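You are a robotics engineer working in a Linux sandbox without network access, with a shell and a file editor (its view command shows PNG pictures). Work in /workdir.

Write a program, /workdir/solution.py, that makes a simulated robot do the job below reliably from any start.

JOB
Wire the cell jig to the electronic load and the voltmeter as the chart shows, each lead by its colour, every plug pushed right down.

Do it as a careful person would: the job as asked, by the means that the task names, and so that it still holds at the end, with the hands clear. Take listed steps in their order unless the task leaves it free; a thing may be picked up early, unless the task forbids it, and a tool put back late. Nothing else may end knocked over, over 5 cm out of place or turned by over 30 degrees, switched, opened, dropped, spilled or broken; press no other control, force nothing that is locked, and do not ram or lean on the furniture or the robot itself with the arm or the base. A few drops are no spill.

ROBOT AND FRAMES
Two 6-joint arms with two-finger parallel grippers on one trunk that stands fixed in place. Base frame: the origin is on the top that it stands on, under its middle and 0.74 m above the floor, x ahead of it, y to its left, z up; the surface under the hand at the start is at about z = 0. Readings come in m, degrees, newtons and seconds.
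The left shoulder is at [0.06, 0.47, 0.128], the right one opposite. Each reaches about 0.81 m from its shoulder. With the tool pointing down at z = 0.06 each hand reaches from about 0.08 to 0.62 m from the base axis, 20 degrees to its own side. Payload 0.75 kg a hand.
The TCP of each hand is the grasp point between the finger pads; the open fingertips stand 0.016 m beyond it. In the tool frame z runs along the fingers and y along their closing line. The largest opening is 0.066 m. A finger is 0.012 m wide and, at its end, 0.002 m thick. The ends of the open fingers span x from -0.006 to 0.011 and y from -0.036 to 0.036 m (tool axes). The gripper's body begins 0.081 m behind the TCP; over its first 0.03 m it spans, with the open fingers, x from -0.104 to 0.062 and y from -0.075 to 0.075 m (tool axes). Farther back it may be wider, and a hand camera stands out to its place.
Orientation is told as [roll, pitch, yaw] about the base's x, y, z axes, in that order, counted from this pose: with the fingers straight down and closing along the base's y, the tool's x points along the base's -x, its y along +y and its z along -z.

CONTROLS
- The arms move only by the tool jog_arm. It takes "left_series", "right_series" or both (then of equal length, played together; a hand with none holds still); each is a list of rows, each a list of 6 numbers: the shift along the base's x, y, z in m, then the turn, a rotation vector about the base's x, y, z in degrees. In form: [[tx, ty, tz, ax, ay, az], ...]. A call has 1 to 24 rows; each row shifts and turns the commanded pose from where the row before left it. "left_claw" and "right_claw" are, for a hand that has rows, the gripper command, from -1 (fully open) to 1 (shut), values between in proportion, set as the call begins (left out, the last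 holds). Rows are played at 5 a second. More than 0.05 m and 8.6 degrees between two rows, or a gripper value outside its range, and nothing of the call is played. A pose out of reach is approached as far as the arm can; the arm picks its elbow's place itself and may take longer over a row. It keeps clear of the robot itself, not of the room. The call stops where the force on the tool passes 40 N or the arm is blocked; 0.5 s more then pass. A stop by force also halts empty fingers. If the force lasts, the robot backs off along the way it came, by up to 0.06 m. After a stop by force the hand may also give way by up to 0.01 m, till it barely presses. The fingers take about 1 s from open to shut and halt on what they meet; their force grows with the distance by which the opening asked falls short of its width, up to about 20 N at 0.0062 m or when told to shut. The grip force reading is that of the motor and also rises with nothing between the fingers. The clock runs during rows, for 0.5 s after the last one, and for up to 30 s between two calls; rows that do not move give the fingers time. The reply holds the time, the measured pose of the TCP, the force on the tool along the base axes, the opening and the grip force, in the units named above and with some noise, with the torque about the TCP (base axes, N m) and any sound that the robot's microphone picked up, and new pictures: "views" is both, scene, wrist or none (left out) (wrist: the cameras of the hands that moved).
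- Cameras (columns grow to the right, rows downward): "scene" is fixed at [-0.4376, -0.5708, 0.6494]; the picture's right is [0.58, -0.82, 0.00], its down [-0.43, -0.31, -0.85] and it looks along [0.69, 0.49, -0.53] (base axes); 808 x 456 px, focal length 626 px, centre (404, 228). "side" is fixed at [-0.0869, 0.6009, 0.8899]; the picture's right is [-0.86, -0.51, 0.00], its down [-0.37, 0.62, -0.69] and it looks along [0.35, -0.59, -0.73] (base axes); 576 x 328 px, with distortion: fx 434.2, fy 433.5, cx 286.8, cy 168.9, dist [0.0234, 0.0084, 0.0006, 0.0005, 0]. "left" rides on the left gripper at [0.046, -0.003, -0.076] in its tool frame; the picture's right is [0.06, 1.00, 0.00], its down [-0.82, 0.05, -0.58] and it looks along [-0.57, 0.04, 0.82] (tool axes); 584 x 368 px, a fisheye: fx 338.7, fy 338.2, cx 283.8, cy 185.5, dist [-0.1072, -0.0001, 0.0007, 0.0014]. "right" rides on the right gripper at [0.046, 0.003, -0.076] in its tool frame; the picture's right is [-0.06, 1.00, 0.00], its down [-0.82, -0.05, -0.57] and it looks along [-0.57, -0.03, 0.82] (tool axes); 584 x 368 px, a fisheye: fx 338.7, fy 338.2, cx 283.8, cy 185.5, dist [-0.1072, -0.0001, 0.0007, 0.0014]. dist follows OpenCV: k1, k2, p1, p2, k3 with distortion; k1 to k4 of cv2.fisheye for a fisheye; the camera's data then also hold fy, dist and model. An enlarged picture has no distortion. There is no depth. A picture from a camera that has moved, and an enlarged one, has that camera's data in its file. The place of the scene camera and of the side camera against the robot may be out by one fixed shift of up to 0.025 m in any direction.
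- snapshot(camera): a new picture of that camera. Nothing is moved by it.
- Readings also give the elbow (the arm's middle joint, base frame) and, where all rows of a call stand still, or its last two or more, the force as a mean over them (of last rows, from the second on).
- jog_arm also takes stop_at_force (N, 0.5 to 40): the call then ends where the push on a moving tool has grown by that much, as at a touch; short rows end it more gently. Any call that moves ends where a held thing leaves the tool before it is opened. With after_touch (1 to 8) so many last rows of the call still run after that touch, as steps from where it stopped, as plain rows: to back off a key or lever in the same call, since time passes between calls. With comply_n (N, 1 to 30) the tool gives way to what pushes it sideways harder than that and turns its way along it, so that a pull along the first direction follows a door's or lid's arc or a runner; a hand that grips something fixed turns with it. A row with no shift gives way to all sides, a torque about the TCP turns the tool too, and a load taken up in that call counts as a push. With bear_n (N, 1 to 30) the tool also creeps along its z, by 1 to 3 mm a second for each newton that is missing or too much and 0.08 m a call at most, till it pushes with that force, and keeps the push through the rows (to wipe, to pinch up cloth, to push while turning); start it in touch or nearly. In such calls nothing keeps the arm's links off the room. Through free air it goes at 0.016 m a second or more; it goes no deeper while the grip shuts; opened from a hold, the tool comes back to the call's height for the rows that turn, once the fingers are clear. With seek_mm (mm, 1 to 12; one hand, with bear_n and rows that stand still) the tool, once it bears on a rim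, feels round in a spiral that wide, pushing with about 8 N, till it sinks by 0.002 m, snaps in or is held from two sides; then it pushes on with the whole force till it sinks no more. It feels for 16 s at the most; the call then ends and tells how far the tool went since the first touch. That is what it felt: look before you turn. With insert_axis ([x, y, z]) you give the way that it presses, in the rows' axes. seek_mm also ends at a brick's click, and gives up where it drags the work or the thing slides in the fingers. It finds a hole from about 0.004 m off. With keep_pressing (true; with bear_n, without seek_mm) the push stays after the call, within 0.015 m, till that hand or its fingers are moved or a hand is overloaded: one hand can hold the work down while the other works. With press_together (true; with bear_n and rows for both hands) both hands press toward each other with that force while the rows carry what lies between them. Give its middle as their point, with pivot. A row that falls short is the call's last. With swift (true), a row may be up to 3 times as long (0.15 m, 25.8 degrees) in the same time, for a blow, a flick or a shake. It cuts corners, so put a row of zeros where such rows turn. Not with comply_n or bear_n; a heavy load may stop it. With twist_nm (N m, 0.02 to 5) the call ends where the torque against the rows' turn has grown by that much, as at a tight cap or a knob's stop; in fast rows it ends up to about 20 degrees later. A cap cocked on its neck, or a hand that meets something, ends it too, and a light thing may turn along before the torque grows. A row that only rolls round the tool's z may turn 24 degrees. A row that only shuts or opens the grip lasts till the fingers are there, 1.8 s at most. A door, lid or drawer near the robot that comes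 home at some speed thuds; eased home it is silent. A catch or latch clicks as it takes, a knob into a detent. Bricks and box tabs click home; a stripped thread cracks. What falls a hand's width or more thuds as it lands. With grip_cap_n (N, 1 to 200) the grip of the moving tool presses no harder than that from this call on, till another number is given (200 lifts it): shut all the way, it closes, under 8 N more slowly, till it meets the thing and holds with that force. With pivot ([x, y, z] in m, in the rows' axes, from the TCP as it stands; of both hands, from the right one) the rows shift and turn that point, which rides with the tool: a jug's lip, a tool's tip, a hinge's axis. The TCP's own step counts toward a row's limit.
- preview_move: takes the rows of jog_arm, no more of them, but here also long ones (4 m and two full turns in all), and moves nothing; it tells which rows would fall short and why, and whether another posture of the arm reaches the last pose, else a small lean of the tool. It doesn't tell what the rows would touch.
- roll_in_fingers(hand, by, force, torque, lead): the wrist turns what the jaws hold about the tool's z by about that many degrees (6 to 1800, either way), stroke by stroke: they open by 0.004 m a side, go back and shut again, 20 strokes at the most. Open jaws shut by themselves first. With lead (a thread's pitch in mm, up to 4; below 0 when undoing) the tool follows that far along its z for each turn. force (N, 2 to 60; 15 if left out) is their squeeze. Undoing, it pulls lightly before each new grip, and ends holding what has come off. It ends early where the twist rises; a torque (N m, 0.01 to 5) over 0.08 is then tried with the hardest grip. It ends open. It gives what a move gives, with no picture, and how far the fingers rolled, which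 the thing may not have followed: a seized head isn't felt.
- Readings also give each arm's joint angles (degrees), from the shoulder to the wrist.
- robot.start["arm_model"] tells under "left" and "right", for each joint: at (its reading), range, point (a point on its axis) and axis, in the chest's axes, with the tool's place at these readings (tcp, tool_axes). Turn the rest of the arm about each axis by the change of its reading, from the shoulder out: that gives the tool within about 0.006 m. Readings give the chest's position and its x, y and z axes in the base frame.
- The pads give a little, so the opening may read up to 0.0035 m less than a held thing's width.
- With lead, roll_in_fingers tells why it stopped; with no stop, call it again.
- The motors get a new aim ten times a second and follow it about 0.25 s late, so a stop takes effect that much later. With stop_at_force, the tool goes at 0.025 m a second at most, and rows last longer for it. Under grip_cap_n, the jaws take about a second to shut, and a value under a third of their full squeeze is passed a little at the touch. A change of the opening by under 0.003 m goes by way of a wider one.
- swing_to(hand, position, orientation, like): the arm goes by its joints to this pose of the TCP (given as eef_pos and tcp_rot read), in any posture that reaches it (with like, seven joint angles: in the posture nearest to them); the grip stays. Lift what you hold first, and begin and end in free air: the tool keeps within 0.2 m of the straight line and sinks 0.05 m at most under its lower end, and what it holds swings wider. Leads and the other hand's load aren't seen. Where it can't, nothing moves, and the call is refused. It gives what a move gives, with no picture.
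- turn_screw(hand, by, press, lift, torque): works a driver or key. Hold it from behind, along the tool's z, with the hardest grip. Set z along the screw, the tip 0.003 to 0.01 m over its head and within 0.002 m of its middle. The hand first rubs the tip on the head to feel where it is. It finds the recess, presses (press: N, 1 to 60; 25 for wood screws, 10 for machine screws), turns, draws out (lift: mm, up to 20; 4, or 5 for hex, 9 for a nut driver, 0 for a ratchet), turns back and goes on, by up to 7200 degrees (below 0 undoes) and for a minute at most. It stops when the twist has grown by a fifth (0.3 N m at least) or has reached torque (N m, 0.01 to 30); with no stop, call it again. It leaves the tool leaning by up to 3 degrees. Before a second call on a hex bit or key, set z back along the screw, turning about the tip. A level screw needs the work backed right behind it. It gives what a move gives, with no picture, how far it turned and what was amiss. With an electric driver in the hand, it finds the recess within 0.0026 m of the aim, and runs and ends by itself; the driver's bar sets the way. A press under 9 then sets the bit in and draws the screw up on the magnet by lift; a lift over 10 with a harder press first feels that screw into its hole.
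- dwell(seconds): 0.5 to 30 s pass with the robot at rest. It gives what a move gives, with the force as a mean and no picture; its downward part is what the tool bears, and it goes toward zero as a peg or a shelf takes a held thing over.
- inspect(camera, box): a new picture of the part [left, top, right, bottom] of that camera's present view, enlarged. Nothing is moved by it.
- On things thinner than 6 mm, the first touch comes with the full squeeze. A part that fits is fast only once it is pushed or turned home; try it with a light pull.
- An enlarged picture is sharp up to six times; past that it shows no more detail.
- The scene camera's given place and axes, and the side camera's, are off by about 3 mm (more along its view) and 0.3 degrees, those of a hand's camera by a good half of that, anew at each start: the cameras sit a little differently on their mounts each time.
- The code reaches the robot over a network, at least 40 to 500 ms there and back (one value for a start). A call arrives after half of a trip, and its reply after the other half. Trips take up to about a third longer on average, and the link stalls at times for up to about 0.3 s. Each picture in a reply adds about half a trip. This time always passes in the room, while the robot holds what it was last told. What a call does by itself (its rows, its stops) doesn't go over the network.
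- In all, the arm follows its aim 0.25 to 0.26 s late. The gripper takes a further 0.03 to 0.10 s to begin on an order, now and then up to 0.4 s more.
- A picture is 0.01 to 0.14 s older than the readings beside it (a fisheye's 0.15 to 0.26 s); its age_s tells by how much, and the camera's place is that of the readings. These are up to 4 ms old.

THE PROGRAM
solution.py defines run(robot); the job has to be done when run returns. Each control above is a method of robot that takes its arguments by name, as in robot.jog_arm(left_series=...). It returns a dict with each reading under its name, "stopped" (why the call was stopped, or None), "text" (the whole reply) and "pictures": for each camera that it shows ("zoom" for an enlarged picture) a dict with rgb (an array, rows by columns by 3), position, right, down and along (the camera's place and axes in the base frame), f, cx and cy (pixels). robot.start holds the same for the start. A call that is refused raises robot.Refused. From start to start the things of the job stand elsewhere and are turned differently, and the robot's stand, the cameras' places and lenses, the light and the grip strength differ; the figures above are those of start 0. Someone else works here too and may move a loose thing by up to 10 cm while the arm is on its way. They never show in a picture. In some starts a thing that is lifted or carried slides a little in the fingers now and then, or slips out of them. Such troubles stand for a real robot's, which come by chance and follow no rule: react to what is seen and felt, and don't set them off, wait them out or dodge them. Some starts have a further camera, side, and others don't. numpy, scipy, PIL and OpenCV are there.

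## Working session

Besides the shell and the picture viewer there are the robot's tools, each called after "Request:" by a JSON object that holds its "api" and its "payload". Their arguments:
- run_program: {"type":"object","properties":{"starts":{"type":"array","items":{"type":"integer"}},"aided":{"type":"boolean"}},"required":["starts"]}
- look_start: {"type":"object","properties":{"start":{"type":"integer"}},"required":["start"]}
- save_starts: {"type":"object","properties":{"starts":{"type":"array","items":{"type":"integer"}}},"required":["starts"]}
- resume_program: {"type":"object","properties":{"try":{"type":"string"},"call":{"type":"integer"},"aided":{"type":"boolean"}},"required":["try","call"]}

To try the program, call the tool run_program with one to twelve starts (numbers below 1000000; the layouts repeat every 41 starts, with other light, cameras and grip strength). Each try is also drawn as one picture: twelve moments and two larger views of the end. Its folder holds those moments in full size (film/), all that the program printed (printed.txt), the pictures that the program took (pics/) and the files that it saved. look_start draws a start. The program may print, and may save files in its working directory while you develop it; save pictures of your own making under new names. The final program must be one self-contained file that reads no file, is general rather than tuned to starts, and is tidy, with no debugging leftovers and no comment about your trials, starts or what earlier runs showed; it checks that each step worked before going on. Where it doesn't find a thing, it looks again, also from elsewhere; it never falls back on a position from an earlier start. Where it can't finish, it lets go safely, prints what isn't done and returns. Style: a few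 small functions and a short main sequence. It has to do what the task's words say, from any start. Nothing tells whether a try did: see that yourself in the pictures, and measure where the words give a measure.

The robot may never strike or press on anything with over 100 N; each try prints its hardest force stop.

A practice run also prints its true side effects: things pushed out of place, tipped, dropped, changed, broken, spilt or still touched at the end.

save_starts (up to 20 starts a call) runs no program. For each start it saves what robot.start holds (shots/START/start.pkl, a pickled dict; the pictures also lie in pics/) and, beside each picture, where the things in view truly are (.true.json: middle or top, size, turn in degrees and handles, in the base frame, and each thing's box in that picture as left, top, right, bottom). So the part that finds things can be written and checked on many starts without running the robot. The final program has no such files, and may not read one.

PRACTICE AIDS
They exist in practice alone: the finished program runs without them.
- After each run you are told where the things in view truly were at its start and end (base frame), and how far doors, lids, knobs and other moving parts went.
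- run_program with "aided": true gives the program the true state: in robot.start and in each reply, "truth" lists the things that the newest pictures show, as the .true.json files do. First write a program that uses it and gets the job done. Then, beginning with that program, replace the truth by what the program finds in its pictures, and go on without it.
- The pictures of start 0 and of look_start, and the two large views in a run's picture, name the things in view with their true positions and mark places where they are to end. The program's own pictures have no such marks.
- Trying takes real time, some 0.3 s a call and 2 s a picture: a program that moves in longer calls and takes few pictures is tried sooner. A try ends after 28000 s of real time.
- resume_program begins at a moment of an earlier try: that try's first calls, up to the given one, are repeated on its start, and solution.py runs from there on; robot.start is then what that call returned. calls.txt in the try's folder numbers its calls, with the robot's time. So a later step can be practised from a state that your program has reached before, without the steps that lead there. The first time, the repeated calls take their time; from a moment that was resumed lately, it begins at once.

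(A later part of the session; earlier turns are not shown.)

Request:
{"api": "run_program", "payload": {"starts": [1030,1062,1057,1061,1025,1029,1031,1036,1051,1063,1064,1040], "aided": true}}

```text
start 1030: the program ran to its end; ended at 514 s after 419 calls; force stops 0; side effects: none; picture: runs/024_start1030/film.png
truly, at the start (base frame, m): red test lead middle [0.175, 0.17, 0.003]; red banana plug middle [0.179, 0.393, 0.007], turned -98.0 degrees; red banana plug middle [0.172, -0.053, 0.007], turned -98.0 degrees; black test lead middle [0.226, 0.068, 0.004]; black banana plug middle [0.237, 0.29, 0.007], turned -62.0 degrees; black banana plug middle [0.179, -0.15, 0.007], turned 111.0 degrees; yellow test lead middle [0.109, -0.054, 0.003]; yellow banana plug middle [0.068, 0.166, 0.007], turned -87.0 degrees; yellow banana plug middle [0.15, -0.274, 0.007], turned -88.0 degrees; blue test lead middle [0.227, -0.064, 0.003]; blue banana plug middle [0.197, 0.157, 0.007], turned -145.0 degrees; blue banana plug middle [0.261, -0.284, 0.007], turned -158.0 degrees; electronic load middle [0.333, 0.247, 0.023], turned -92.0 degrees; bench voltmeter middle [0.328, -0.176, 0.02], turned -89.0 degrees; cell test jig middle [0.342, 0.025, 0.029], turned -90.0 degrees; wiring chart middle [0.524, 0.025, 0.133], turned -90.0 degrees
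truly, at the end (base frame, m): red test lead middle [0.327, 0.148, 0.142]; red banana plug middle [0.292, 0.274, 0.058], turned -172.0 degrees; red banana plug middle [0.298, 0.09, 0.046], turned 5.0 degrees; black test lead middle [0.327, 0.089, 0.145]; black banana plug middle [0.291, 0.224, 0.058], turned -177.0 degrees; black banana plug middle [0.3, -0.042, 0.046], turned 0.0 degrees; yellow test lead middle [0.315, -0.085, 0.072]; yellow banana plug middle [0.299, 0.046, 0.046], turned -172.0 degrees; yellow banana plug middle [0.287, -0.202, 0.052], turned 0.0 degrees; blue test lead middle [0.289, -0.057, 0.066]; blue banana plug middle [0.299, 0.002, 0.046], turned -171.0 degrees; blue banana plug middle [0.286, -0.152, 0.052], turned -10.0 degrees; electronic load middle [0.333, 0.247, 0.023], turned -92.0 degrees; cell sensing card middle [0.283, 0.483, 0.026], turned -90.0 degrees; green terminal plug middle [0.225, 0.483, 0.019], turned -90.0 degrees; bench voltmeter middle [0.328, -0.176, 0.02], turned -89.0 degrees

start 1062: the program ran to its end; ended at 579 s after 392 calls; force stops 0; side effects: none; picture: runs/024_start1062/film.png
truly, at the start (base frame, m): red test lead middle [0.175, 0.118, 0.003]; red banana plug middle [0.188, 0.341, 0.007], turned -101.0 degrees; red banana plug middle [0.161, -0.105, 0.007], turned -102.0 degrees; black test lead middle [0.237, 0.029, 0.003]; black banana plug middle [0.229, 0.252, 0.007], turned -95.0 degrees; black banana plug middle [0.246, -0.194, 0.007], turned -96.0 degrees; yellow test lead middle [0.07, 0.019, 0.003]; yellow banana plug middle [0.064, 0.242, 0.007], turned -96.0 degrees; yellow banana plug middle [0.077, -0.204, 0.007], turned -97.0 degrees; blue test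 lead middle [0.216, -0.061, 0.003]; blue banana plug middle [0.186, 0.161, 0.007], turned -90.0 degrees; blue banana plug middle [0.245, -0.282, 0.007], turned -91.0 degrees; bench voltmeter middle [0.344, -0.188, 0.02], turned -91.0 degrees; cell test jig middle [0.342, 0.025, 0.029], turned -90.0 degrees; wiring chart middle [0.523, 0.032, 0.133], turned -90.0 degrees; electronic load middle [0.325, 0.252, 0.023], turned -90.0 degrees
truly, at the end (base frame, m): red test lead middle [0.344, 0.165, 0.122]; red banana plug middle [0.282, 0.277, 0.058], turned -173.0 degrees; red banana plug middle [0.3, 0.091, 0.046], turned 3.0 degrees; black test lead middle [0.344, 0.098, 0.122]; black banana plug middle [0.283, 0.227, 0.058], turned -179.0 degrees; black banana plug middle [0.3, -0.041, 0.046], turned 4.0 degrees; yellow test lead middle [0.316, -0.085, 0.079]; yellow banana plug middle [0.3, 0.047, 0.046], turned -164.0 degrees; yellow banana plug middle [0.301, -0.212, 0.052], turned -1.0 degrees; blue test lead middle [0.365, -0.085, 0.108]; blue banana plug middle [0.3, 0.004, 0.046], turned 179.0 degrees; blue banana plug middle [0.302, -0.162, 0.052], turned -1.0 degrees; electronic load middle [0.325, 0.252, 0.023], turned -90.0 degrees; cell sensing card middle [0.283, 0.483, 0.026], turned -90.0 degrees; green terminal plug middle [0.225, 0.483, 0.019], turned -90.0 degrees; cell sensing card middle [0.345, 0.483, 0.026], turned 90.0 degrees

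start 1057: the program ran to its end; ended at 651 s after 413 calls; force stops 0; side effects: none; picture: runs/024_start1057/film.png
truly, at the start (base frame, m): red test lead middle [0.111, 0.118, 0.003]; red banana plug middle [0.149, 0.338, 0.007], turned 128.0 degrees; red banana plug middle [0.075, -0.101, 0.007], turned 44.0 degrees; black test lead middle [0.227, 0.074, 0.003]; black banana plug middle [0.228, 0.298, 0.007], turned -98.0 degrees; black banana plug middle [0.225, -0.149, 0.007], turned -99.0 degrees; yellow test lead middle [0.122, 0.029, 0.004]; yellow banana plug middle [0.092, 0.247, 0.007], turned -58.0 degrees; yellow banana plug middle [0.159, -0.188, 0.007], turned 179.0 degrees; blue test lead middle [0.188, 0.076, 0.003]; blue banana plug middle [0.183, 0.3, 0.007], turned -96.0 degrees; blue banana plug middle [0.194, -0.147, 0.007], turned -97.0 degrees; electronic load middle [0.335, 0.277, 0.023], turned -88.0 degrees; cell sensing card middle [0.345, 0.533, 0.026], turned 90.0 degrees; cell sensing card middle [0.283, 0.533, 0.026], turned -90.0 degrees; green terminal plug middle [0.225, 0.533, 0.019], turned -90.0 degrees
truly, at the end (base frame, m): red test lead middle [0.349, 0.19, 0.128]; red banana plug middle [0.292, 0.3, 0.058], turned -172.0 degrees; red banana plug middle [0.3, 0.141, 0.046], turned -14.0 degrees; black test lead middle [0.344, 0.133, 0.136]; black banana plug middle [0.294, 0.25, 0.058], turned 177.0 degrees; black banana plug middle [0.3, 0.009, 0.046], turned -19.0 degrees; yellow test lead middle [0.325, -0.041, 0.141]; yellow banana plug middle [0.3, 0.097, 0.046], turned 161.0 degrees; yellow banana plug middle [0.283, -0.161, 0.052], turned -6.0 degrees; blue test lead middle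 [0.338, -0.039, 0.151]; blue banana plug middle [0.3, 0.053, 0.046], turned 158.0 degrees; blue banana plug middle [0.289, -0.111, 0.052], turned -5.0 degrees; electronic load middle [0.335, 0.277, 0.023], turned -88.0 degrees; cell sensing card middle [0.283, 0.533, 0.026], turned -90.0 degrees; green terminal plug middle [0.225, 0.533, 0.019], turned -90.0 degrees; cell sensing card middle [0.345, 0.533, 0.026], turned 90.0 degrees

start 1061: the program ran to its end; ended at 568 s after 437 calls; force stops 0; side effects: none; picture: runs/024_start1061/film.png
truly, at the start (base frame, m): red test lead middle [0.166, -0.017, 0.003]; red banana plug middle [0.153, 0.206, 0.007], turned -94.0 degrees; red banana plug middle [0.178, -0.24, 0.007], turned -95.0 degrees; black test lead middle [0.241, -0.011, 0.003]; black banana plug middle [0.228, 0.212, 0.007], turned -94.0 degrees; black banana plug middle [0.254, -0.234, 0.007], turned -95.0 degrees; yellow test lead middle [0.099, 0.039, 0.003]; yellow banana plug middle [0.085, 0.262, 0.007], turned -94.0 degrees; yellow banana plug middle [0.113, -0.184, 0.007], turned -95.0 degrees; blue test lead middle [0.184, 0.158, 0.003]; blue banana plug middle [0.174, 0.381, 0.007], turned -95.0 degrees; blue banana plug middle [0.193, -0.066, 0.007], turned -96.0 degrees; cell test jig middle [0.342, 0.075, 0.029], turned -90.0 degrees; bench voltmeter middle [0.339, -0.118, 0.02], turned -98.0 degrees; electronic load middle [0.327, 0.294, 0.023], turned -89.0 degrees; wiring chart middle [0.524, 0.075, 0.133], turned -90.0 degrees
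truly, at the end (base frame, m): red test lead middle [0.302, 0.188, 0.082]; red banana plug middle [0.284, 0.318, 0.058], turned 16.0 degrees; red banana plug middle [0.3, 0.141, 0.046], turned 22.0 degrees; black test lead middle [0.339, 0.135, 0.128]; black banana plug middle [0.285, 0.268, 0.058], turned -175.0 degrees; black banana plug middle [0.3, 0.009, 0.046], turned -16.0 degrees; yellow test lead middle [0.294, -0.036, 0.088]; yellow banana plug middle [0.3, 0.097, 0.046], turned 180.0 degrees; yellow banana plug middle [0.294, -0.137, 0.052], turned -1.0 degrees; blue test lead middle [0.314, -0.008, 0.082]; blue banana plug middle [0.3, 0.053, 0.046], turned 160.0 degrees; blue banana plug middle [0.301, -0.088, 0.052], turned -25.0 degrees; electronic load middle [0.327, 0.294, 0.023], turned -89.0 degrees; cell sensing card middle [0.283, 0.533, 0.026], turned -90.0 degrees; green terminal plug middle [0.225, 0.533, 0.019], turned -90.0 degrees; cell sensing card middle [0.345, 0.533, 0.026], turned 90.0 degrees

start 1025: the program ran to its end; ended at 1004 s after 606 calls; force stops 2, the hardest at 40 N; side effects: none; picture: runs/024_start1025/film.png
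truly, at the start (base frame, m): red test lead middle [0.198, -0.003, 0.004]; red banana plug middle [0.243, 0.216, 0.007], turned -69.0 degrees; red banana plug middle [0.14, -0.218, 0.007], turned 117.0 degrees; black test lead middle [0.235, -0.12, 0.003]; black banana plug middle [0.235, 0.103, 0.007], turned -178.0 degrees; black banana plug middle [0.235, -0.344, 0.007], turned -119.0 degrees; yellow test lead middle [0.126, -0.009, 0.003]; yellow banana plug middle [0.167, 0.21, 0.007], turned -108.0 degrees; yellow banana plug middle [0.085, -0.229, 0.007], turned -109.0 degrees; blue test lead middle [0.178, -0.166, 0.003]; blue banana plug middle [0.194, 0.043, 0.007], turned 154.0 degrees; blue banana plug middle [0.166, -0.379, 0.007], turned 152.0 degrees; electronic load middle [0.333, 0.071, 0.023], turned -87.0 degrees; cell test jig middle [0.342, -0.125, 0.029], turned -90.0 degrees; wiring chart middle [0.533, -0.087, 0.133], turned -90.0 degrees; bench voltmeter middle [0.342, -0.34, 0.02], turned -90.0 degrees
truly, at the end (base frame, m): red test lead middle [0.29, 0.015, 0.054]; red banana plug middle [0.289, 0.093, 0.058], turned -177.0 degrees; red banana plug middle [0.3, -0.059, 0.046], turned -27.0 degrees; black test lead middle [0.339, -0.066, 0.14]; black banana plug middle [0.292, 0.043, 0.058], turned -176.0 degrees; black banana plug middle [0.3, -0.191, 0.046], turned -24.0 degrees; yellow test lead middle [0.34, -0.24, 0.129]; yellow banana plug middle [0.3, -0.103, 0.046], turned 177.0 degrees; yellow banana plug middle [0.3, -0.365, 0.052], turned -44.0 degrees; blue test lead middle [0.275, -0.258, 0.049]; blue banana plug middle [0.3, -0.147, 0.046], turned 177.0 degrees; blue banana plug middle [0.16, -0.417, 0.007], turned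 -169.0 degrees; cell sensing card middle [0.283, 0.333, 0.026], turned -90.0 degrees; green terminal plug middle [0.225, 0.333, 0.019], turned -90.0 degrees; silver knob middle [0.16, 0.373, 0.014], turned 90.0 degrees; yellow blade fuse middle [0.225, 0.413, 0.018], turned -90.0 degrees
Not done: the blue socket of the voltmeter has no plug pushed right down.

start 1029: the program ran to its end; ended at 491 s after 424 calls; force stops 0; side effects: none; picture: runs/024_start1029/film.png
truly, at the start (base frame, m): red test lead middle [0.14, 0.026, 0.003]; red banana plug middle [0.2, 0.24, 0.007], turned -122.0 degrees; red banana plug middle [0.062, -0.183, 0.007], turned -129.0 degrees; black test lead middle [0.235, -0.086, 0.003]; black banana plug middle [0.227, 0.137, 0.007], turned -95.0 degrees; black banana plug middle [0.243, -0.309, 0.007], turned -96.0 degrees; yellow test lead middle [0.071, -0.115, 0.003]; yellow banana plug middle [0.022, 0.103, 0.007], turned -81.0 degrees; yellow banana plug middle [0.119, -0.333, 0.007], turned -86.0 degrees; blue test lead middle [0.183, -0.138, 0.003]; blue banana plug middle [0.174, 0.085, 0.007], turned -95.0 degrees; blue banana plug middle [0.193, -0.361, 0.007], turned -94.0 degrees; electronic load middle [0.335, 0.153, 0.023], turned -88.0 degrees; cell test jig middle [0.342, -0.075, 0.029], turned -90.0 degrees; wiring chart middle [0.524, -0.075, 0.133], turned -90.0 degrees; bench voltmeter middle [0.34, -0.273, 0.02], turned -89.0 degrees
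truly, at the end (base frame, m): red test lead middle [0.335, 0.061, 0.144]; red banana plug middle [0.292, 0.176, 0.058], turned 175.0 degrees; red banana plug middle [0.3, -0.009, 0.046], turned 12.0 degrees; black test lead middle [0.33, 0.0, 0.143]; black banana plug middle [0.294, 0.126, 0.058], turned 175.0 degrees; black banana plug middle [0.3, -0.141, 0.046], turned -2.0 degrees; yellow test lead middle [0.296, -0.154, 0.077]; yellow banana plug middle [0.3, -0.053, 0.046], turned -178.0 degrees; yellow banana plug middle [0.298, -0.299, 0.052], turned -8.0 degrees; blue test lead middle [0.325, -0.18, 0.162]; blue banana plug middle [0.3, -0.097, 0.046], turned 165.0 degrees; blue banana plug middle [0.297, -0.249, 0.052], turned 3.0 degrees; cell sensing card middle [0.283, 0.383, 0.026], turned -90.0 degrees; green terminal plug middle [0.225, 0.383, 0.019], turned -90.0 degrees; cell sensing card middle [0.345, 0.383, 0.026], turned 90.0 degrees; silver knob middle [0.16, 0.423, 0.014], turned 90.0 degrees

start 1031: the program ran to its end; ended at 520 s after 407 calls; force stops 0; side effects: none; picture: runs/024_start1031/film.png
truly, at the start (base frame, m): red test lead middle [0.261, 0.169, 0.003]; red banana plug middle [0.284, 0.392, 0.007], turned -103.0 degrees; red banana plug middle [0.238, -0.053, 0.007], turned -103.0 degrees; black test lead middle [0.3, 0.069, 0.003]; black banana plug middle [0.259, 0.287, 0.007], turned 140.0 degrees; black banana plug middle [0.34, -0.15, 0.007], turned 143.0 degrees; yellow test lead middle [0.183, -0.051, 0.003]; yellow banana plug middle [0.224, 0.169, 0.007], turned -108.0 degrees; yellow banana plug middle [0.142, -0.271, 0.007], turned -109.0 degrees; blue test lead middle [0.301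, -0.026, 0.004]; blue banana plug middle [0.337, 0.187, 0.007], turned 103.0 degrees; blue banana plug middle [0.325, -0.245, 0.007], turned -46.0 degrees; electronic load middle [0.445, 0.22, 0.023], turned -91.0 degrees; bench voltmeter middle [0.435, -0.197, 0.02], turned -89.0 degrees; cell test jig middle [0.442, 0.025, 0.029], turned -90.0 degrees; cell sensing card middle [0.383, 0.483, 0.026], turned -90.0 degrees
truly, at the end (base frame, m): red test lead middle [0.375, 0.188, 0.052]; red banana plug middle [0.404, 0.246, 0.058], turned 180.0 degrees; red banana plug middle [0.4, 0.091, 0.046], turned 1.0 degrees; black test lead middle [0.408, 0.081, 0.087]; black banana plug middle [0.403, 0.196, 0.058], turned -170.0 degrees; black banana plug middle [0.4, -0.041, 0.046], turned 14.0 degrees; yellow test lead middle [0.435, -0.078, 0.132]; yellow banana plug middle [0.4, 0.047, 0.046], turned -180.0 degrees; yellow banana plug middle [0.393, -0.223, 0.052], turned 5.0 degrees; blue test lead middle [0.463, -0.077, 0.112]; blue banana plug middle [0.4, 0.003, 0.046], turned -180.0 degrees; blue banana plug middle [0.393, -0.173, 0.052], turned 5.0 degrees; green terminal plug middle [0.325, 0.483, 0.019], turned -90.0 degrees; silver knob middle [0.26, 0.523, 0.014], turned 90.0 degrees; cell sensing card middle [0.383, 0.483, 0.026], turned -90.0 degrees; bench voltmeter middle [0.435, -0.197, 0.02], turned -89.0 degrees

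start 1036: the program ran to its end; ended at 485 s after 425 calls; force stops 0; side effects: none; picture: runs/024_start1036/film.png
truly, at the start (base frame, m): red test lead middle [0.22, -0.089, 0.004]; red banana plug middle [0.255, 0.132, 0.007], turned -122.0 degrees; red banana plug middle [0.175, -0.307, 0.007], turned -55.0 degrees; black test lead middle [0.332, -0.118, 0.003]; black banana plug middle [0.331, 0.105, 0.007], turned -97.0 degrees; black banana plug middle [0.334, -0.342, 0.007], turned -98.0 degrees; yellow test lead middle [0.217, -0.143, 0.003]; yellow banana plug middle [0.203, 0.064, 0.007], turned 157.0 degrees; yellow banana plug middle [0.239, -0.355, 0.007], turned 163.0 degrees; blue test lead middle [0.292, -0.169, 0.003]; blue banana plug middle [0.297, 0.054, 0.007], turned -99.0 degrees; blue banana plug middle [0.287, -0.393, 0.007], turned -100.0 degrees; blue relay middle [0.383, 0.413, 0.024], turned -90.0 degrees; red clock module middle [0.445, 0.413, 0.016], turned 90.0 degrees; yellow blade fuse middle [0.325, 0.413, 0.018], turned -90.0 degrees; cell sensing card middle [0.383, 0.333, 0.026], turned -90.0 degrees
truly, at the end (base frame, m): red test lead middle [0.447, -0.02, 0.123]; red banana plug middle [0.385, 0.086, 0.058], turned -178.0 degrees; red banana plug middle [0.4, -0.059, 0.046], turned 6.0 degrees; black test lead middle [0.451, -0.075, 0.129]; black banana plug middle [0.388, 0.037, 0.058], turned -178.0 degrees; black banana plug middle [0.4, -0.191, 0.046], turned 3.0 degrees; yellow test lead middle [0.44, -0.236, 0.136]; yellow banana plug middle [0.4, -0.103, 0.046], turned 176.0 degrees; yellow banana plug middle [0.394, -0.352, 0.052], turned -12.0 degrees; blue test lead middle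 [0.452, -0.236, 0.135]; blue banana plug middle [0.4, -0.147, 0.046], turned 161.0 degrees; blue banana plug middle [0.385, -0.303, 0.052], turned -12.0 degrees; silver knob middle [0.26, 0.373, 0.014], turned 90.0 degrees; green terminal plug middle [0.325, 0.333, 0.019], turned -90.0 degrees; yellow blade fuse middle [0.325, 0.413, 0.018], turned -90.0 degrees; cell sensing card middle [0.383, 0.333, 0.026], turned -90.0 degrees

start 1051: the program ran to its end; ended at 479 s after 416 calls; force stops 0; side effects: none; picture: runs/024_start1051/film.png
truly, at the start (base frame, m): red test lead middle [0.308, 0.015, 0.003]; red banana plug middle [0.345, 0.234, 0.007], turned -86.0 degrees; red banana plug middle [0.257, -0.2, 0.007], turned -2.0 degrees; black test lead middle [0.334, -0.07, 0.003]; black banana plug middle [0.327, 0.153, 0.007], turned 81.0 degrees; black banana plug middle [0.335, -0.294, 0.007], turned -94.0 degrees; yellow test lead middle [0.201, -0.107, 0.003]; yellow banana plug middle [0.151, 0.111, 0.007], turned -85.0 degrees; yellow banana plug middle [0.251, -0.325, 0.007], turned -86.0 degrees; blue test lead middle [0.296, 0.023, 0.004]; blue banana plug middle [0.291, 0.243, 0.007], turned 160.0 degrees; blue banana plug middle [0.295, -0.198, 0.007], turned -51.0 degrees; electronic load middle [0.441, 0.153, 0.023], turned -92.0 degrees; bench voltmeter middle [0.435, -0.264, 0.02], turned -93.0 degrees; cell test jig middle [0.442, -0.075, 0.029], turned -90.0 degrees; wiring chart middle [0.627, -0.003, 0.133], turned -91.0 degrees
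truly, at the end (base frame, m): red test lead middle [0.435, 0.055, 0.146]; red banana plug middle [0.4, 0.179, 0.058], turned -179.0 degrees; red banana plug middle [0.4, -0.009, 0.046], turned -8.0 degrees; black test lead middle [0.429, -0.004, 0.144]; black banana plug middle [0.399, 0.129, 0.058], turned -179.0 degrees; black banana plug middle [0.4, -0.141, 0.046], turned 3.0 degrees; yellow test lead middle [0.394, -0.175, 0.085]; yellow banana plug middle [0.4, -0.053, 0.046], turned 166.0 degrees; yellow banana plug middle [0.392, -0.286, 0.052], turned -7.0 degrees; blue test lead middle [0.417, -0.121, 0.075]; blue banana plug middle [0.4, -0.097, 0.046], turned -97.0 degrees; blue banana plug middle [0.395, -0.236, 0.052], turned -3.0 degrees; silver knob middle [0.26, 0.423, 0.014], turned 90.0 degrees; green terminal plug middle [0.325, 0.383, 0.019], turned -90.0 degrees; cell sensing card middle [0.383, 0.383, 0.026], turned -90.0 degrees; yellow blade fuse middle [0.325, 0.463, 0.018], turned -90.0 degrees

start 1063: the program ran to its end; ended at 1164 s after 825 calls; force stops 0; side effects: none; picture: runs/024_start1063/film.png
truly, at the start (base frame, m): red test lead middle [0.193, -0.051, 0.003]; red banana plug middle [0.166, 0.17, 0.007], turned -81.0 degrees; red banana plug middle [0.23, -0.272, 0.007], turned -135.0 degrees; black test lead middle [0.283, -0.142, 0.003]; black banana plug middle [0.284, 0.082, 0.007], turned -98.0 degrees; black banana plug middle [0.282, -0.365, 0.007], turned -99.0 degrees; yellow test lead middle [0.165, -0.05, 0.004]; yellow banana plug middle [0.218, 0.165, 0.007], turned -9.0 degrees; yellow banana plug middle [0.142, -0.269, 0.007], turned 175.0 degrees; blue test lead middle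 [0.216, -0.198, 0.003]; blue banana plug middle [0.236, 0.025, 0.007], turned -119.0 degrees; blue banana plug middle [0.197, -0.42, 0.007], turned -127.0 degrees; electronic load middle [0.38, 0.096, 0.023], turned -92.0 degrees; cell test jig middle [0.392, -0.125, 0.029], turned -90.0 degrees; bench voltmeter middle [0.377, -0.344, 0.02], turned -86.0 degrees; wiring chart middle [0.576, -0.132, 0.133], turned -90.0 degrees
truly, at the end (base frame, m): red test lead middle [0.33, -0.024, 0.079]; red banana plug middle [0.339, 0.122, 0.058], turned 173.0 degrees; red banana plug middle [0.244, -0.152, 0.007], turned -13.0 degrees; black test lead middle [0.388, -0.069, 0.129]; black banana plug middle [0.337, 0.072, 0.058], turned 179.0 degrees; black banana plug middle [0.35, -0.191, 0.046], turned -6.0 degrees; yellow test lead middle [0.38, -0.244, 0.135]; yellow banana plug middle [0.35, -0.103, 0.046], turned 169.0 degrees; yellow banana plug middle [0.337, -0.372, 0.052], turned -22.0 degrees; blue test lead middle [0.316, -0.196, 0.054]; blue banana plug middle [0.35, -0.147, 0.046], turned 153.0 degrees; blue banana plug middle [0.334, -0.322, 0.052], turned -16.0 degrees; green terminal plug middle [0.275, 0.333, 0.019], turned -90.0 degrees; silver knob middle [0.21, 0.373, 0.014], turned 90.0 degrees; cell sensing card middle [0.333, 0.333, 0.026], turned -90.0 degrees; yellow blade fuse middle [0.275, 0.413, 0.018], turned -90.0 degrees
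Not done: the red socket of the jig has no plug pushed right down.

start 1064: the program ran to its end; ended at 524 s after 433 calls; force stops 0; side effects: none; picture: runs/024_start1064/film.png
truly, at the start (base frame, m): red test lead middle [0.299, 0.059, 0.003]; red banana plug middle [0.346, 0.276, 0.007], turned 110.0 degrees; red banana plug middle [0.247, -0.156, 0.007], turned 82.0 degrees; black test lead middle [0.335, -0.07, 0.003]; black banana plug middle [0.335, 0.154, 0.007], turned -171.0 degrees; black banana plug middle [0.335, -0.293, 0.007], turned -105.0 degrees; yellow test lead middle [0.194, -0.124, 0.003]; yellow banana plug middle [0.222, 0.098, 0.007], turned -105.0 degrees; yellow banana plug middle [0.166, -0.345, 0.007], turned -106.0 degrees; blue test lead middle [0.292, -0.052, 0.004]; blue banana plug middle [0.285, 0.167, 0.007], turned -62.0 degrees; blue banana plug middle [0.298, -0.272, 0.007], turned 178.0 degrees; electronic load middle [0.434, 0.13, 0.023], turned -94.0 degrees; cell test jig middle [0.442, -0.075, 0.029], turned -90.0 degrees; bench voltmeter middle [0.423, -0.296, 0.02], turned -89.0 degrees; wiring chart middle [0.624, -0.075, 0.133], turned -90.0 degrees
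truly, at the end (base frame, m): red test lead middle [0.447, 0.045, 0.12]; red banana plug middle [0.394, 0.158, 0.058], turned 172.0 degrees; red banana plug middle [0.399, -0.008, 0.046], turned -17.0 degrees; black test lead middle [0.449, -0.018, 0.126]; black banana plug middle [0.391, 0.108, 0.058], turned 178.0 degrees; black banana plug middle [0.399, -0.14, 0.046], turned -2.0 degrees; yellow test lead middle [0.41, -0.199, 0.142]; yellow banana plug middle [0.399, -0.052, 0.046], turned 157.0 degrees; yellow banana plug middle [0.382, -0.321, 0.052], turned -7.0 degrees; blue test lead middle [0.423, -0.195, 0.156]; blue banana plug middle [0.399, -0.096, 0.046], turned 157.0 degrees; blue banana plug middle [0.381, -0.272, 0.052], turned -22.0 degrees; silver knob middle [0.26, 0.423, 0.014], turned 90.0 degrees; green terminal plug middle [0.325, 0.383, 0.019], turned -90.0 degrees; cell sensing card middle [0.383, 0.383, 0.026], turned -90.0 degrees; yellow blade fuse middle [0.325, 0.463, 0.018], turned -90.0 degrees

start 1040: the program ran to its end; ended at 617 s after 525 calls; force stops 8, the hardest at 45 N; side effects: none; picture: runs/024_start1040/film.png
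truly, at the start (base frame, m): red test lead middle [0.135, 0.137, 0.003]; red banana plug middle [0.123, 0.36, 0.007], turned -89.0 degrees; red banana plug middle [0.134, -0.087, 0.007], turned -104.0 degrees; black test lead middle [0.244, 0.097, 0.003]; black banana plug middle [0.236, 0.32, 0.007], turned -95.0 degrees; black banana plug middle [0.252, -0.127, 0.007], turned -96.0 degrees; yellow test lead middle [0.078, 0.059, 0.003]; yellow banana plug middle [0.067, 0.282, 0.007], turned -94.0 degrees; yellow banana plug middle [0.089, -0.165, 0.007], turned -95.0 degrees; blue test lead middle [0.164, 0.043, 0.003]; blue banana plug middle [0.175, 0.266, 0.007], turned -100.0 degrees; blue banana plug middle [0.152, -0.18, 0.007], turned -100.0 degrees; electronic load middle [0.329, 0.275, 0.023], turned -93.0 degrees; cell test jig middle [0.342, 0.075, 0.029], turned -90.0 degrees; cell sensing card middle [0.283, 0.533, 0.026], turned -90.0 degrees; cell sensing card middle [0.345, 0.533, 0.026], turned 90.0 degrees
truly, at the end (base frame, m): red test lead middle [0.255, 0.244, 0.067]; red banana plug middle [0.108, 0.349, 0.007], turned -74.0 degrees; red banana plug middle [0.295, 0.137, 0.046], turned 17.0 degrees; black test lead middle [0.349, 0.122, 0.118]; black banana plug middle [0.286, 0.252, 0.058], turned -176.0 degrees; black banana plug middle [0.3, 0.005, 0.046], turned -12.0 degrees; yellow test lead middle [0.326, -0.041, 0.095]; yellow banana plug middle [0.297, 0.093, 0.046], turned 179.0 degrees; yellow banana plug middle [0.3, -0.153, 0.052], turned -3.0 degrees; blue test lead middle [0.368, -0.032, 0.108]; blue banana plug middle [0.298, 0.049, 0.046], turned 158.0 degrees; blue banana plug middle [0.302, -0.103, 0.052],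 turned -2.0 degrees; electronic load middle [0.329, 0.275, 0.023], turned -93.0 degrees; cell sensing card middle [0.283, 0.533, 0.026], turned -90.0 degrees; green terminal plug middle [0.225, 0.533, 0.019], turned -90.0 degrees; cell sensing card middle [0.345, 0.533, 0.026], turned 90.0 degrees
Not done: the red socket of the load has no plug pushed right down.
```

```bash
cd /workdir && ls && wc -l src/*.py && cat dev/brief.sh dev/part.sh && ls tries | tail -20
```

```text
build.py
dev
pics
runs
shots
solution.py
src
start0
  100 src/a_head.py
  132 src/b_arm.py
  244 src/c_sight.py
  219 src/d_bench.py
  154 src/e_plan.py
  379 src/f_work.py
   38 src/z_dev.py
 1266 total
for d in /workdir/runs/$1_start*; do echo "== $(basename $d)"; grep -E "${2:-SETBACK|END|!! stop|short|DONE|retry|seek|lay down|touched}" $d/log.txt | sed 's/  */ /g; s/^ //; s/ (the readings.*//; s/the \([a-z]*\) socket of the/\1/; s/stopped in row . ([a-z]* hand): //; s/; the commanded pose is now the measured one//; s/it sank and bears again, or is held from two sides/sank/; s/the [a-z]* tool went since the first touch: //' | cut -d' ' -f1,3- | cut -c1-${3:-200}; done
awk -v a=$2 -v b=$3 '$1>=a && $1<=b' /workdir/runs/$1/log${4:-}.txt | sed 's/  */ /g; s/\[ /[/g; s/^ //' | cut -d' ' -f1,3- | cut -c1-${5:-190}ls: cannot access 'tries': No such file or directory
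```

```bash
cd /workdir && cat src/a_head.py src/b_arm.py
```

```text
"""Wire the cell jig to the electronic load and the voltmeter with four banana leads.

A lying plug is taken with the hand leaning back, so that a quarter turn stands it upright.
The hand camera then measures plug and socket ring together and steers the pin into the hole.
"""
import itertools
from collections import Counter
from contextlib import suppress
from dataclasses import dataclass
from typing import NamedTuple

import cv2
import numpy as np
from scipy import ndimage
from scipy.spatial.transform import Rotation

UP = np.array([0.0, 0.0, 1.0])
TOOL_DOWN = np.diag([-1.0, 1.0, -1.0])


# ---------------------------------------------------------------- geometry

def unit(v):
    return v / np.linalg.norm(v, axis=-1, keepdims=True)


def about(axis, degrees):
    """Rotation matrix about the x, y or z axis."""
    i, j = {"x": (1, 2), "y": (2, 0), "z": (0, 1)}[axis]
    c, s = np.cos(np.radians(degrees)), np.sin(np.radians(degrees))
    m = np.eye(3)
    m[i, i], m[i, j], m[j, i], m[j, j] = c, -s, s, c
    return m


def turn_between(a, b):
    """Rotation vector in degrees that takes the axes a to the axes b."""
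    return Rotation.from_matrix(b @ a.T).as_rotvec(degrees=True)


def swing(a, b):
    """The smallest rotation that takes the direction a to the direction b."""
    return Rotation.align_vectors([b], [a])[0].as_matrix()


def heading(v):
    return np.degrees(np.arctan2(v[1], v[0]))


def tool_axes(azimuth, pitch):
    """Fingers toward the azimuth, `pitch` degrees below level: 90 is down, more leans back."""
    return about("z", azimuth) @ about("y", pitch - 90) @ TOOL_DOWN


@dataclass
class Pose:
    p: np.ndarray
    R: np.ndarray

    def __matmul__(self, other):
        return Pose(self.p + self.R @ other.p, self.R @ other.R)

    def inverse(self):
        return Pose(-self.p @ self.R, self.R.T)

    def shifted(self, shift):
        return Pose(self.p + shift, self.R)

    def to_base(self, points):
        return self.p + np.asarray(points) @ self.R.T

    def to_local(self, points):
        return (np.asarray(points) - self.p) @ self.R


def level(place, azimuth=0):
    return Pose(np.array(place, float), about("z", azimuth))


class Block(NamedTuple):
    """A box with these half sizes, widened all round its z axis by `rounding`."""
    pose: Pose
    half: list
    rounding: float = 0

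    def distance(self, points):
        beyond = np.abs(self.pose.to_local(points)) - self.half
        across = signed_length(beyond[..., 0], beyond[..., 1]) - self.rounding
        return signed_length(across, beyond[..., 2])


def signed_length(a, b):
    """The distance from a corner whose two faces are a and b away; below 0 inside it."""
    return np.hypot(np.maximum(a, 0), np.maximum(b, 0)) + np.minimum(np.maximum(a, b), 0)


class Setback(Exception):
    """A step did not work out."""


# ---------------------------------------------------------------- arms

UPPER_ARM, UPPER_ARM_LEAN, FOREARM, HAND = 0.3059, 11.23, 0.3, 0.1997
WRIST_TO_TOOL = about("y", 90)
JOINT_LIMITS = np.array([[-172, -100, 32, -172, 0, -173], [172, 68, 160, 172, 123, 173]])
JOINT_COMFORT = np.array([[12, 12, 22, 30, 40, 45], [12, 12, 12, 30, 10, 45]])  # degrees best kept from the limits
FULL_OPENING = 0.066


class Arm:
    """One arm: its readings, the pose it was last told (`aim`) and its moves."""

    def __init__(self, robot, name):
        self.robot, self.name = robot, name
        self.side = 1 if name == "left" else -1
        self.shoulder = np.add(robot.start["chest position"], robot.start["arm_model"][name]["point"][1])
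        self.foot = Block(level(self.shoulder * [1, 1, 0]), [0, 0, 0.083], 0.12)
        self.read(robot.start)
        self.aim, self.windup = self.pose, np.zeros(6)
        self.mount = View(robot.start["pictures"][name]).eye.inverse() @ self.pose

    def read(self, reply):
        turn = Rotation.from_euler("xyz", reply[self.name + "_tcp_rot"], degrees=True)
        self.pose = Pose(np.array(reply[self.name + "_eef_pos"]), turn.as_matrix() @ TOOL_DOWN)
        self.joints = np.delete(reply[self.name + "_joint angles"], 2)
        self.joints[[0, 3, 5]] *= -self.side
        self.width = reply[self.name + "_width"]
        self.force = np.array(reply[self.name + "_force"])
        self.heard = str(reply.get("heard", ""))
        self.reply = reply  #dev

    def elbow_at(self, q):
        return self.shoulder + about("z", q[0]) @ about("y", q[1] + UPPER_ARM_LEAN) @ UP * UPPER_ARM

    def pose_at(self, q):
        forearm = about("z", q[0]) @ about("y", q[1] + q[2] - 90)
        axes = forearm @ about("x", q[3]) @ about("y", q[4]) @ about("x", q[5]) @ WRIST_TO_TOOL
        return Pose(self.elbow_at(q) + FOREARM * forearm[:, 0] + HAND * axes[:, 2], axes)

    def angles(self, pose):
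        """Joint angles for a pose of the TCP, whether within the joints' ranges or not."""
        wrist = pose.p - HAND * pose.R[:, 2] - self.shoulder
        span = np.linalg.norm(wrist)
        rise = np.degrees(np.arcsin(wrist[2] / span))
        upper, fore = (np.degrees(np.arccos(np.clip((span ** 2 + a ** 2 - b ** 2) / (2 * span * a), -1, 1)))
                       for a, b in ((UPPER_ARM, FOREARM), (FOREARM, UPPER_ARM)))
        waist, shoulder = heading(wrist), 90 - rise - upper - UPPER_ARM_LEAN
        rest = (about("z", waist) @ about("y", fore - rise)).T @ pose.R @ WRIST_TO_TOOL.T
        hand = (np.arctan2(rest[1, 0], -rest[2, 0]), np.arccos(np.clip(rest[0, 0], -1, 1)),
                np.arctan2(rest[0, 1], rest[0, 2]))
        return np.r_[waist, shoulder, fore - rise + 90 - shoulder, np.degrees(hand)]

    def margins(self, pose):
        """Degrees left to the joints' limits; with any below 0 the pose is out of reach."""
        return (self.angles(pose) - JOINT_LIMITS) * [[1], [-1]]

    def stiction(self):
        """Degrees by which friction lets each joint trail its aim; the shoulder's grow with the reach."""
        reach = np.linalg.norm((self.pose.to_base(-0.15 * UP) - self.shoulder)[:2])
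        return np.array([0.06, 0.15 + 1.3 * reach, 0.25, 0, 0, 0])

    def play(self, poses, opening=None):
        """Lead the aim through the poses. After a stop, or a row that falls short, the aim is where the tool is."""
        claw = {} if opening is None else {self.name + "_claw": 1 - 2 * opening / FULL_OPENING}
        for first in range(0, len(poses), 24):
            legs = list(itertools.pairwise([poses[first - 1] if first else self.aim] + poses[first:first + 24]))
            rows = [np.r_[b.p - a.p, turn_between(a.R, b.R)].tolist() for a, b in legs]
            reply = self.robot.jog_arm(**{self.name + "_series": rows}, **claw)
            self.read(reply)
            for a, self.aim in legs:
                self.windup = (self.windup + self.angles(self.aim) - self.angles(a)).clip(-self.stiction(), self.stiction())
            note_move(self, reply, len(rows))  #dev
            if reply["stopped"] or "short" in reply["text"]:
                missed, self.aim = np.linalg.norm(poses[-1].p - self.pose.p), self.pose
                if reply["stopped"] or missed > 0.04:
                    raise Setback(f"the {self.name} arm did not get where it was sent")
                return

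    def line(self, start, goal, step):
        """Poses along a straight line. A wide turn goes the way that the joints can follow."""
        turn = turn_between(start.R, goal.R)
        q0, q1 = self.angles(start), self.angles(goal)
        for count in itertools.count(1 + int(np.linalg.norm(goal.p - start.p) / step)):
            poses = [Pose(start.p + t * (goal.p - start.p),
                          self.pose_at(q0 + t * (q1 - q0)).R if np.linalg.norm(turn) > 25 or abs(q1 - q0).max() > 150
                          else Rotation.from_rotvec(t * turn, degrees=True).as_matrix() @ start.R)
                     for t in np.arange(1, count + 1) / count]
            if all(np.linalg.norm(turn_between(a.R, b.R)) < 8.4 for a, b in zip([start] + poses, poses)):
                return poses

    def move(self, *goals, step=0.04, opening=None):
        legs = zip((self.aim,) + goals, goals)
        self.play([pose for a, b in legs for pose in self.line(a, b, step)] + [goals[-1]], opening)

    def steer(self, goal, step=0.015, opening=None):
        """A short, exact move: it allows for the present sag and for the friction of joints that turn back."""
        aim = Pose(goal.p + self.aim.p - self.pose.p, goal.R @ self.pose.R.T @ self.aim.R)
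        windup = self.stiction() * np.tanh((self.angles(goal) - self.angles(self.pose)) / 0.1)
        if self.margins(aim).min() > -5:
            aim = self.pose_at(self.angles(aim) + windup - self.windup)
        self.move(aim, step=step, opening=opening)

    def unwind(self):
        """Where the wrist has flipped over, swing it back to the posture that the plans assume."""
        q = self.angles(self.pose)
        if abs(q - self.joints).max() > 90:
            q[[0, 3, 5]] *= -self.side
            orientation = Rotation.from_matrix(self.pose.R @ TOOL_DOWN).as_euler("xyz", degrees=True)
            with suppress(self.robot.Refused):
                self.read(self.robot.swing_to(hand=self.name, position=self.pose.p.tolist(),
                                              orientation=orientation.tolist(), like=np.insert(q, 2, 0).tolist()))
                self.aim = self.pose
            note("  retry: unwind", q, self.joints)  #dev

    def grip(self, opening):
        self.play([self.aim], opening)

    def seek(self, direction, force):
        """Bear down in that direction, feel round for a hole and push into it."""
        reply = self.robot.jog_arm(**{self.name + "_series": [[0] * 6] * 2},
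                                   bear_n=force, seek_mm=5, insert_axis=direction.tolist())
        self.read(reply)
        self.aim, self.windup = self.pose, np.zeros(6)
        note("  seek", force, self.heard, reply["stopped"], [l for l in reply["text"].split("\n") if "first touch" in l])  #dev

    def look(self, box):
        """An enlarged picture from the hand camera. The arm creeps at rest, so its pose is taken anew."""
        view = View(self.robot.inspect(camera=self.name, box=list(box))["pictures"]["zoom"])
        self.pose = view.eye @ self.mount
        return view
```

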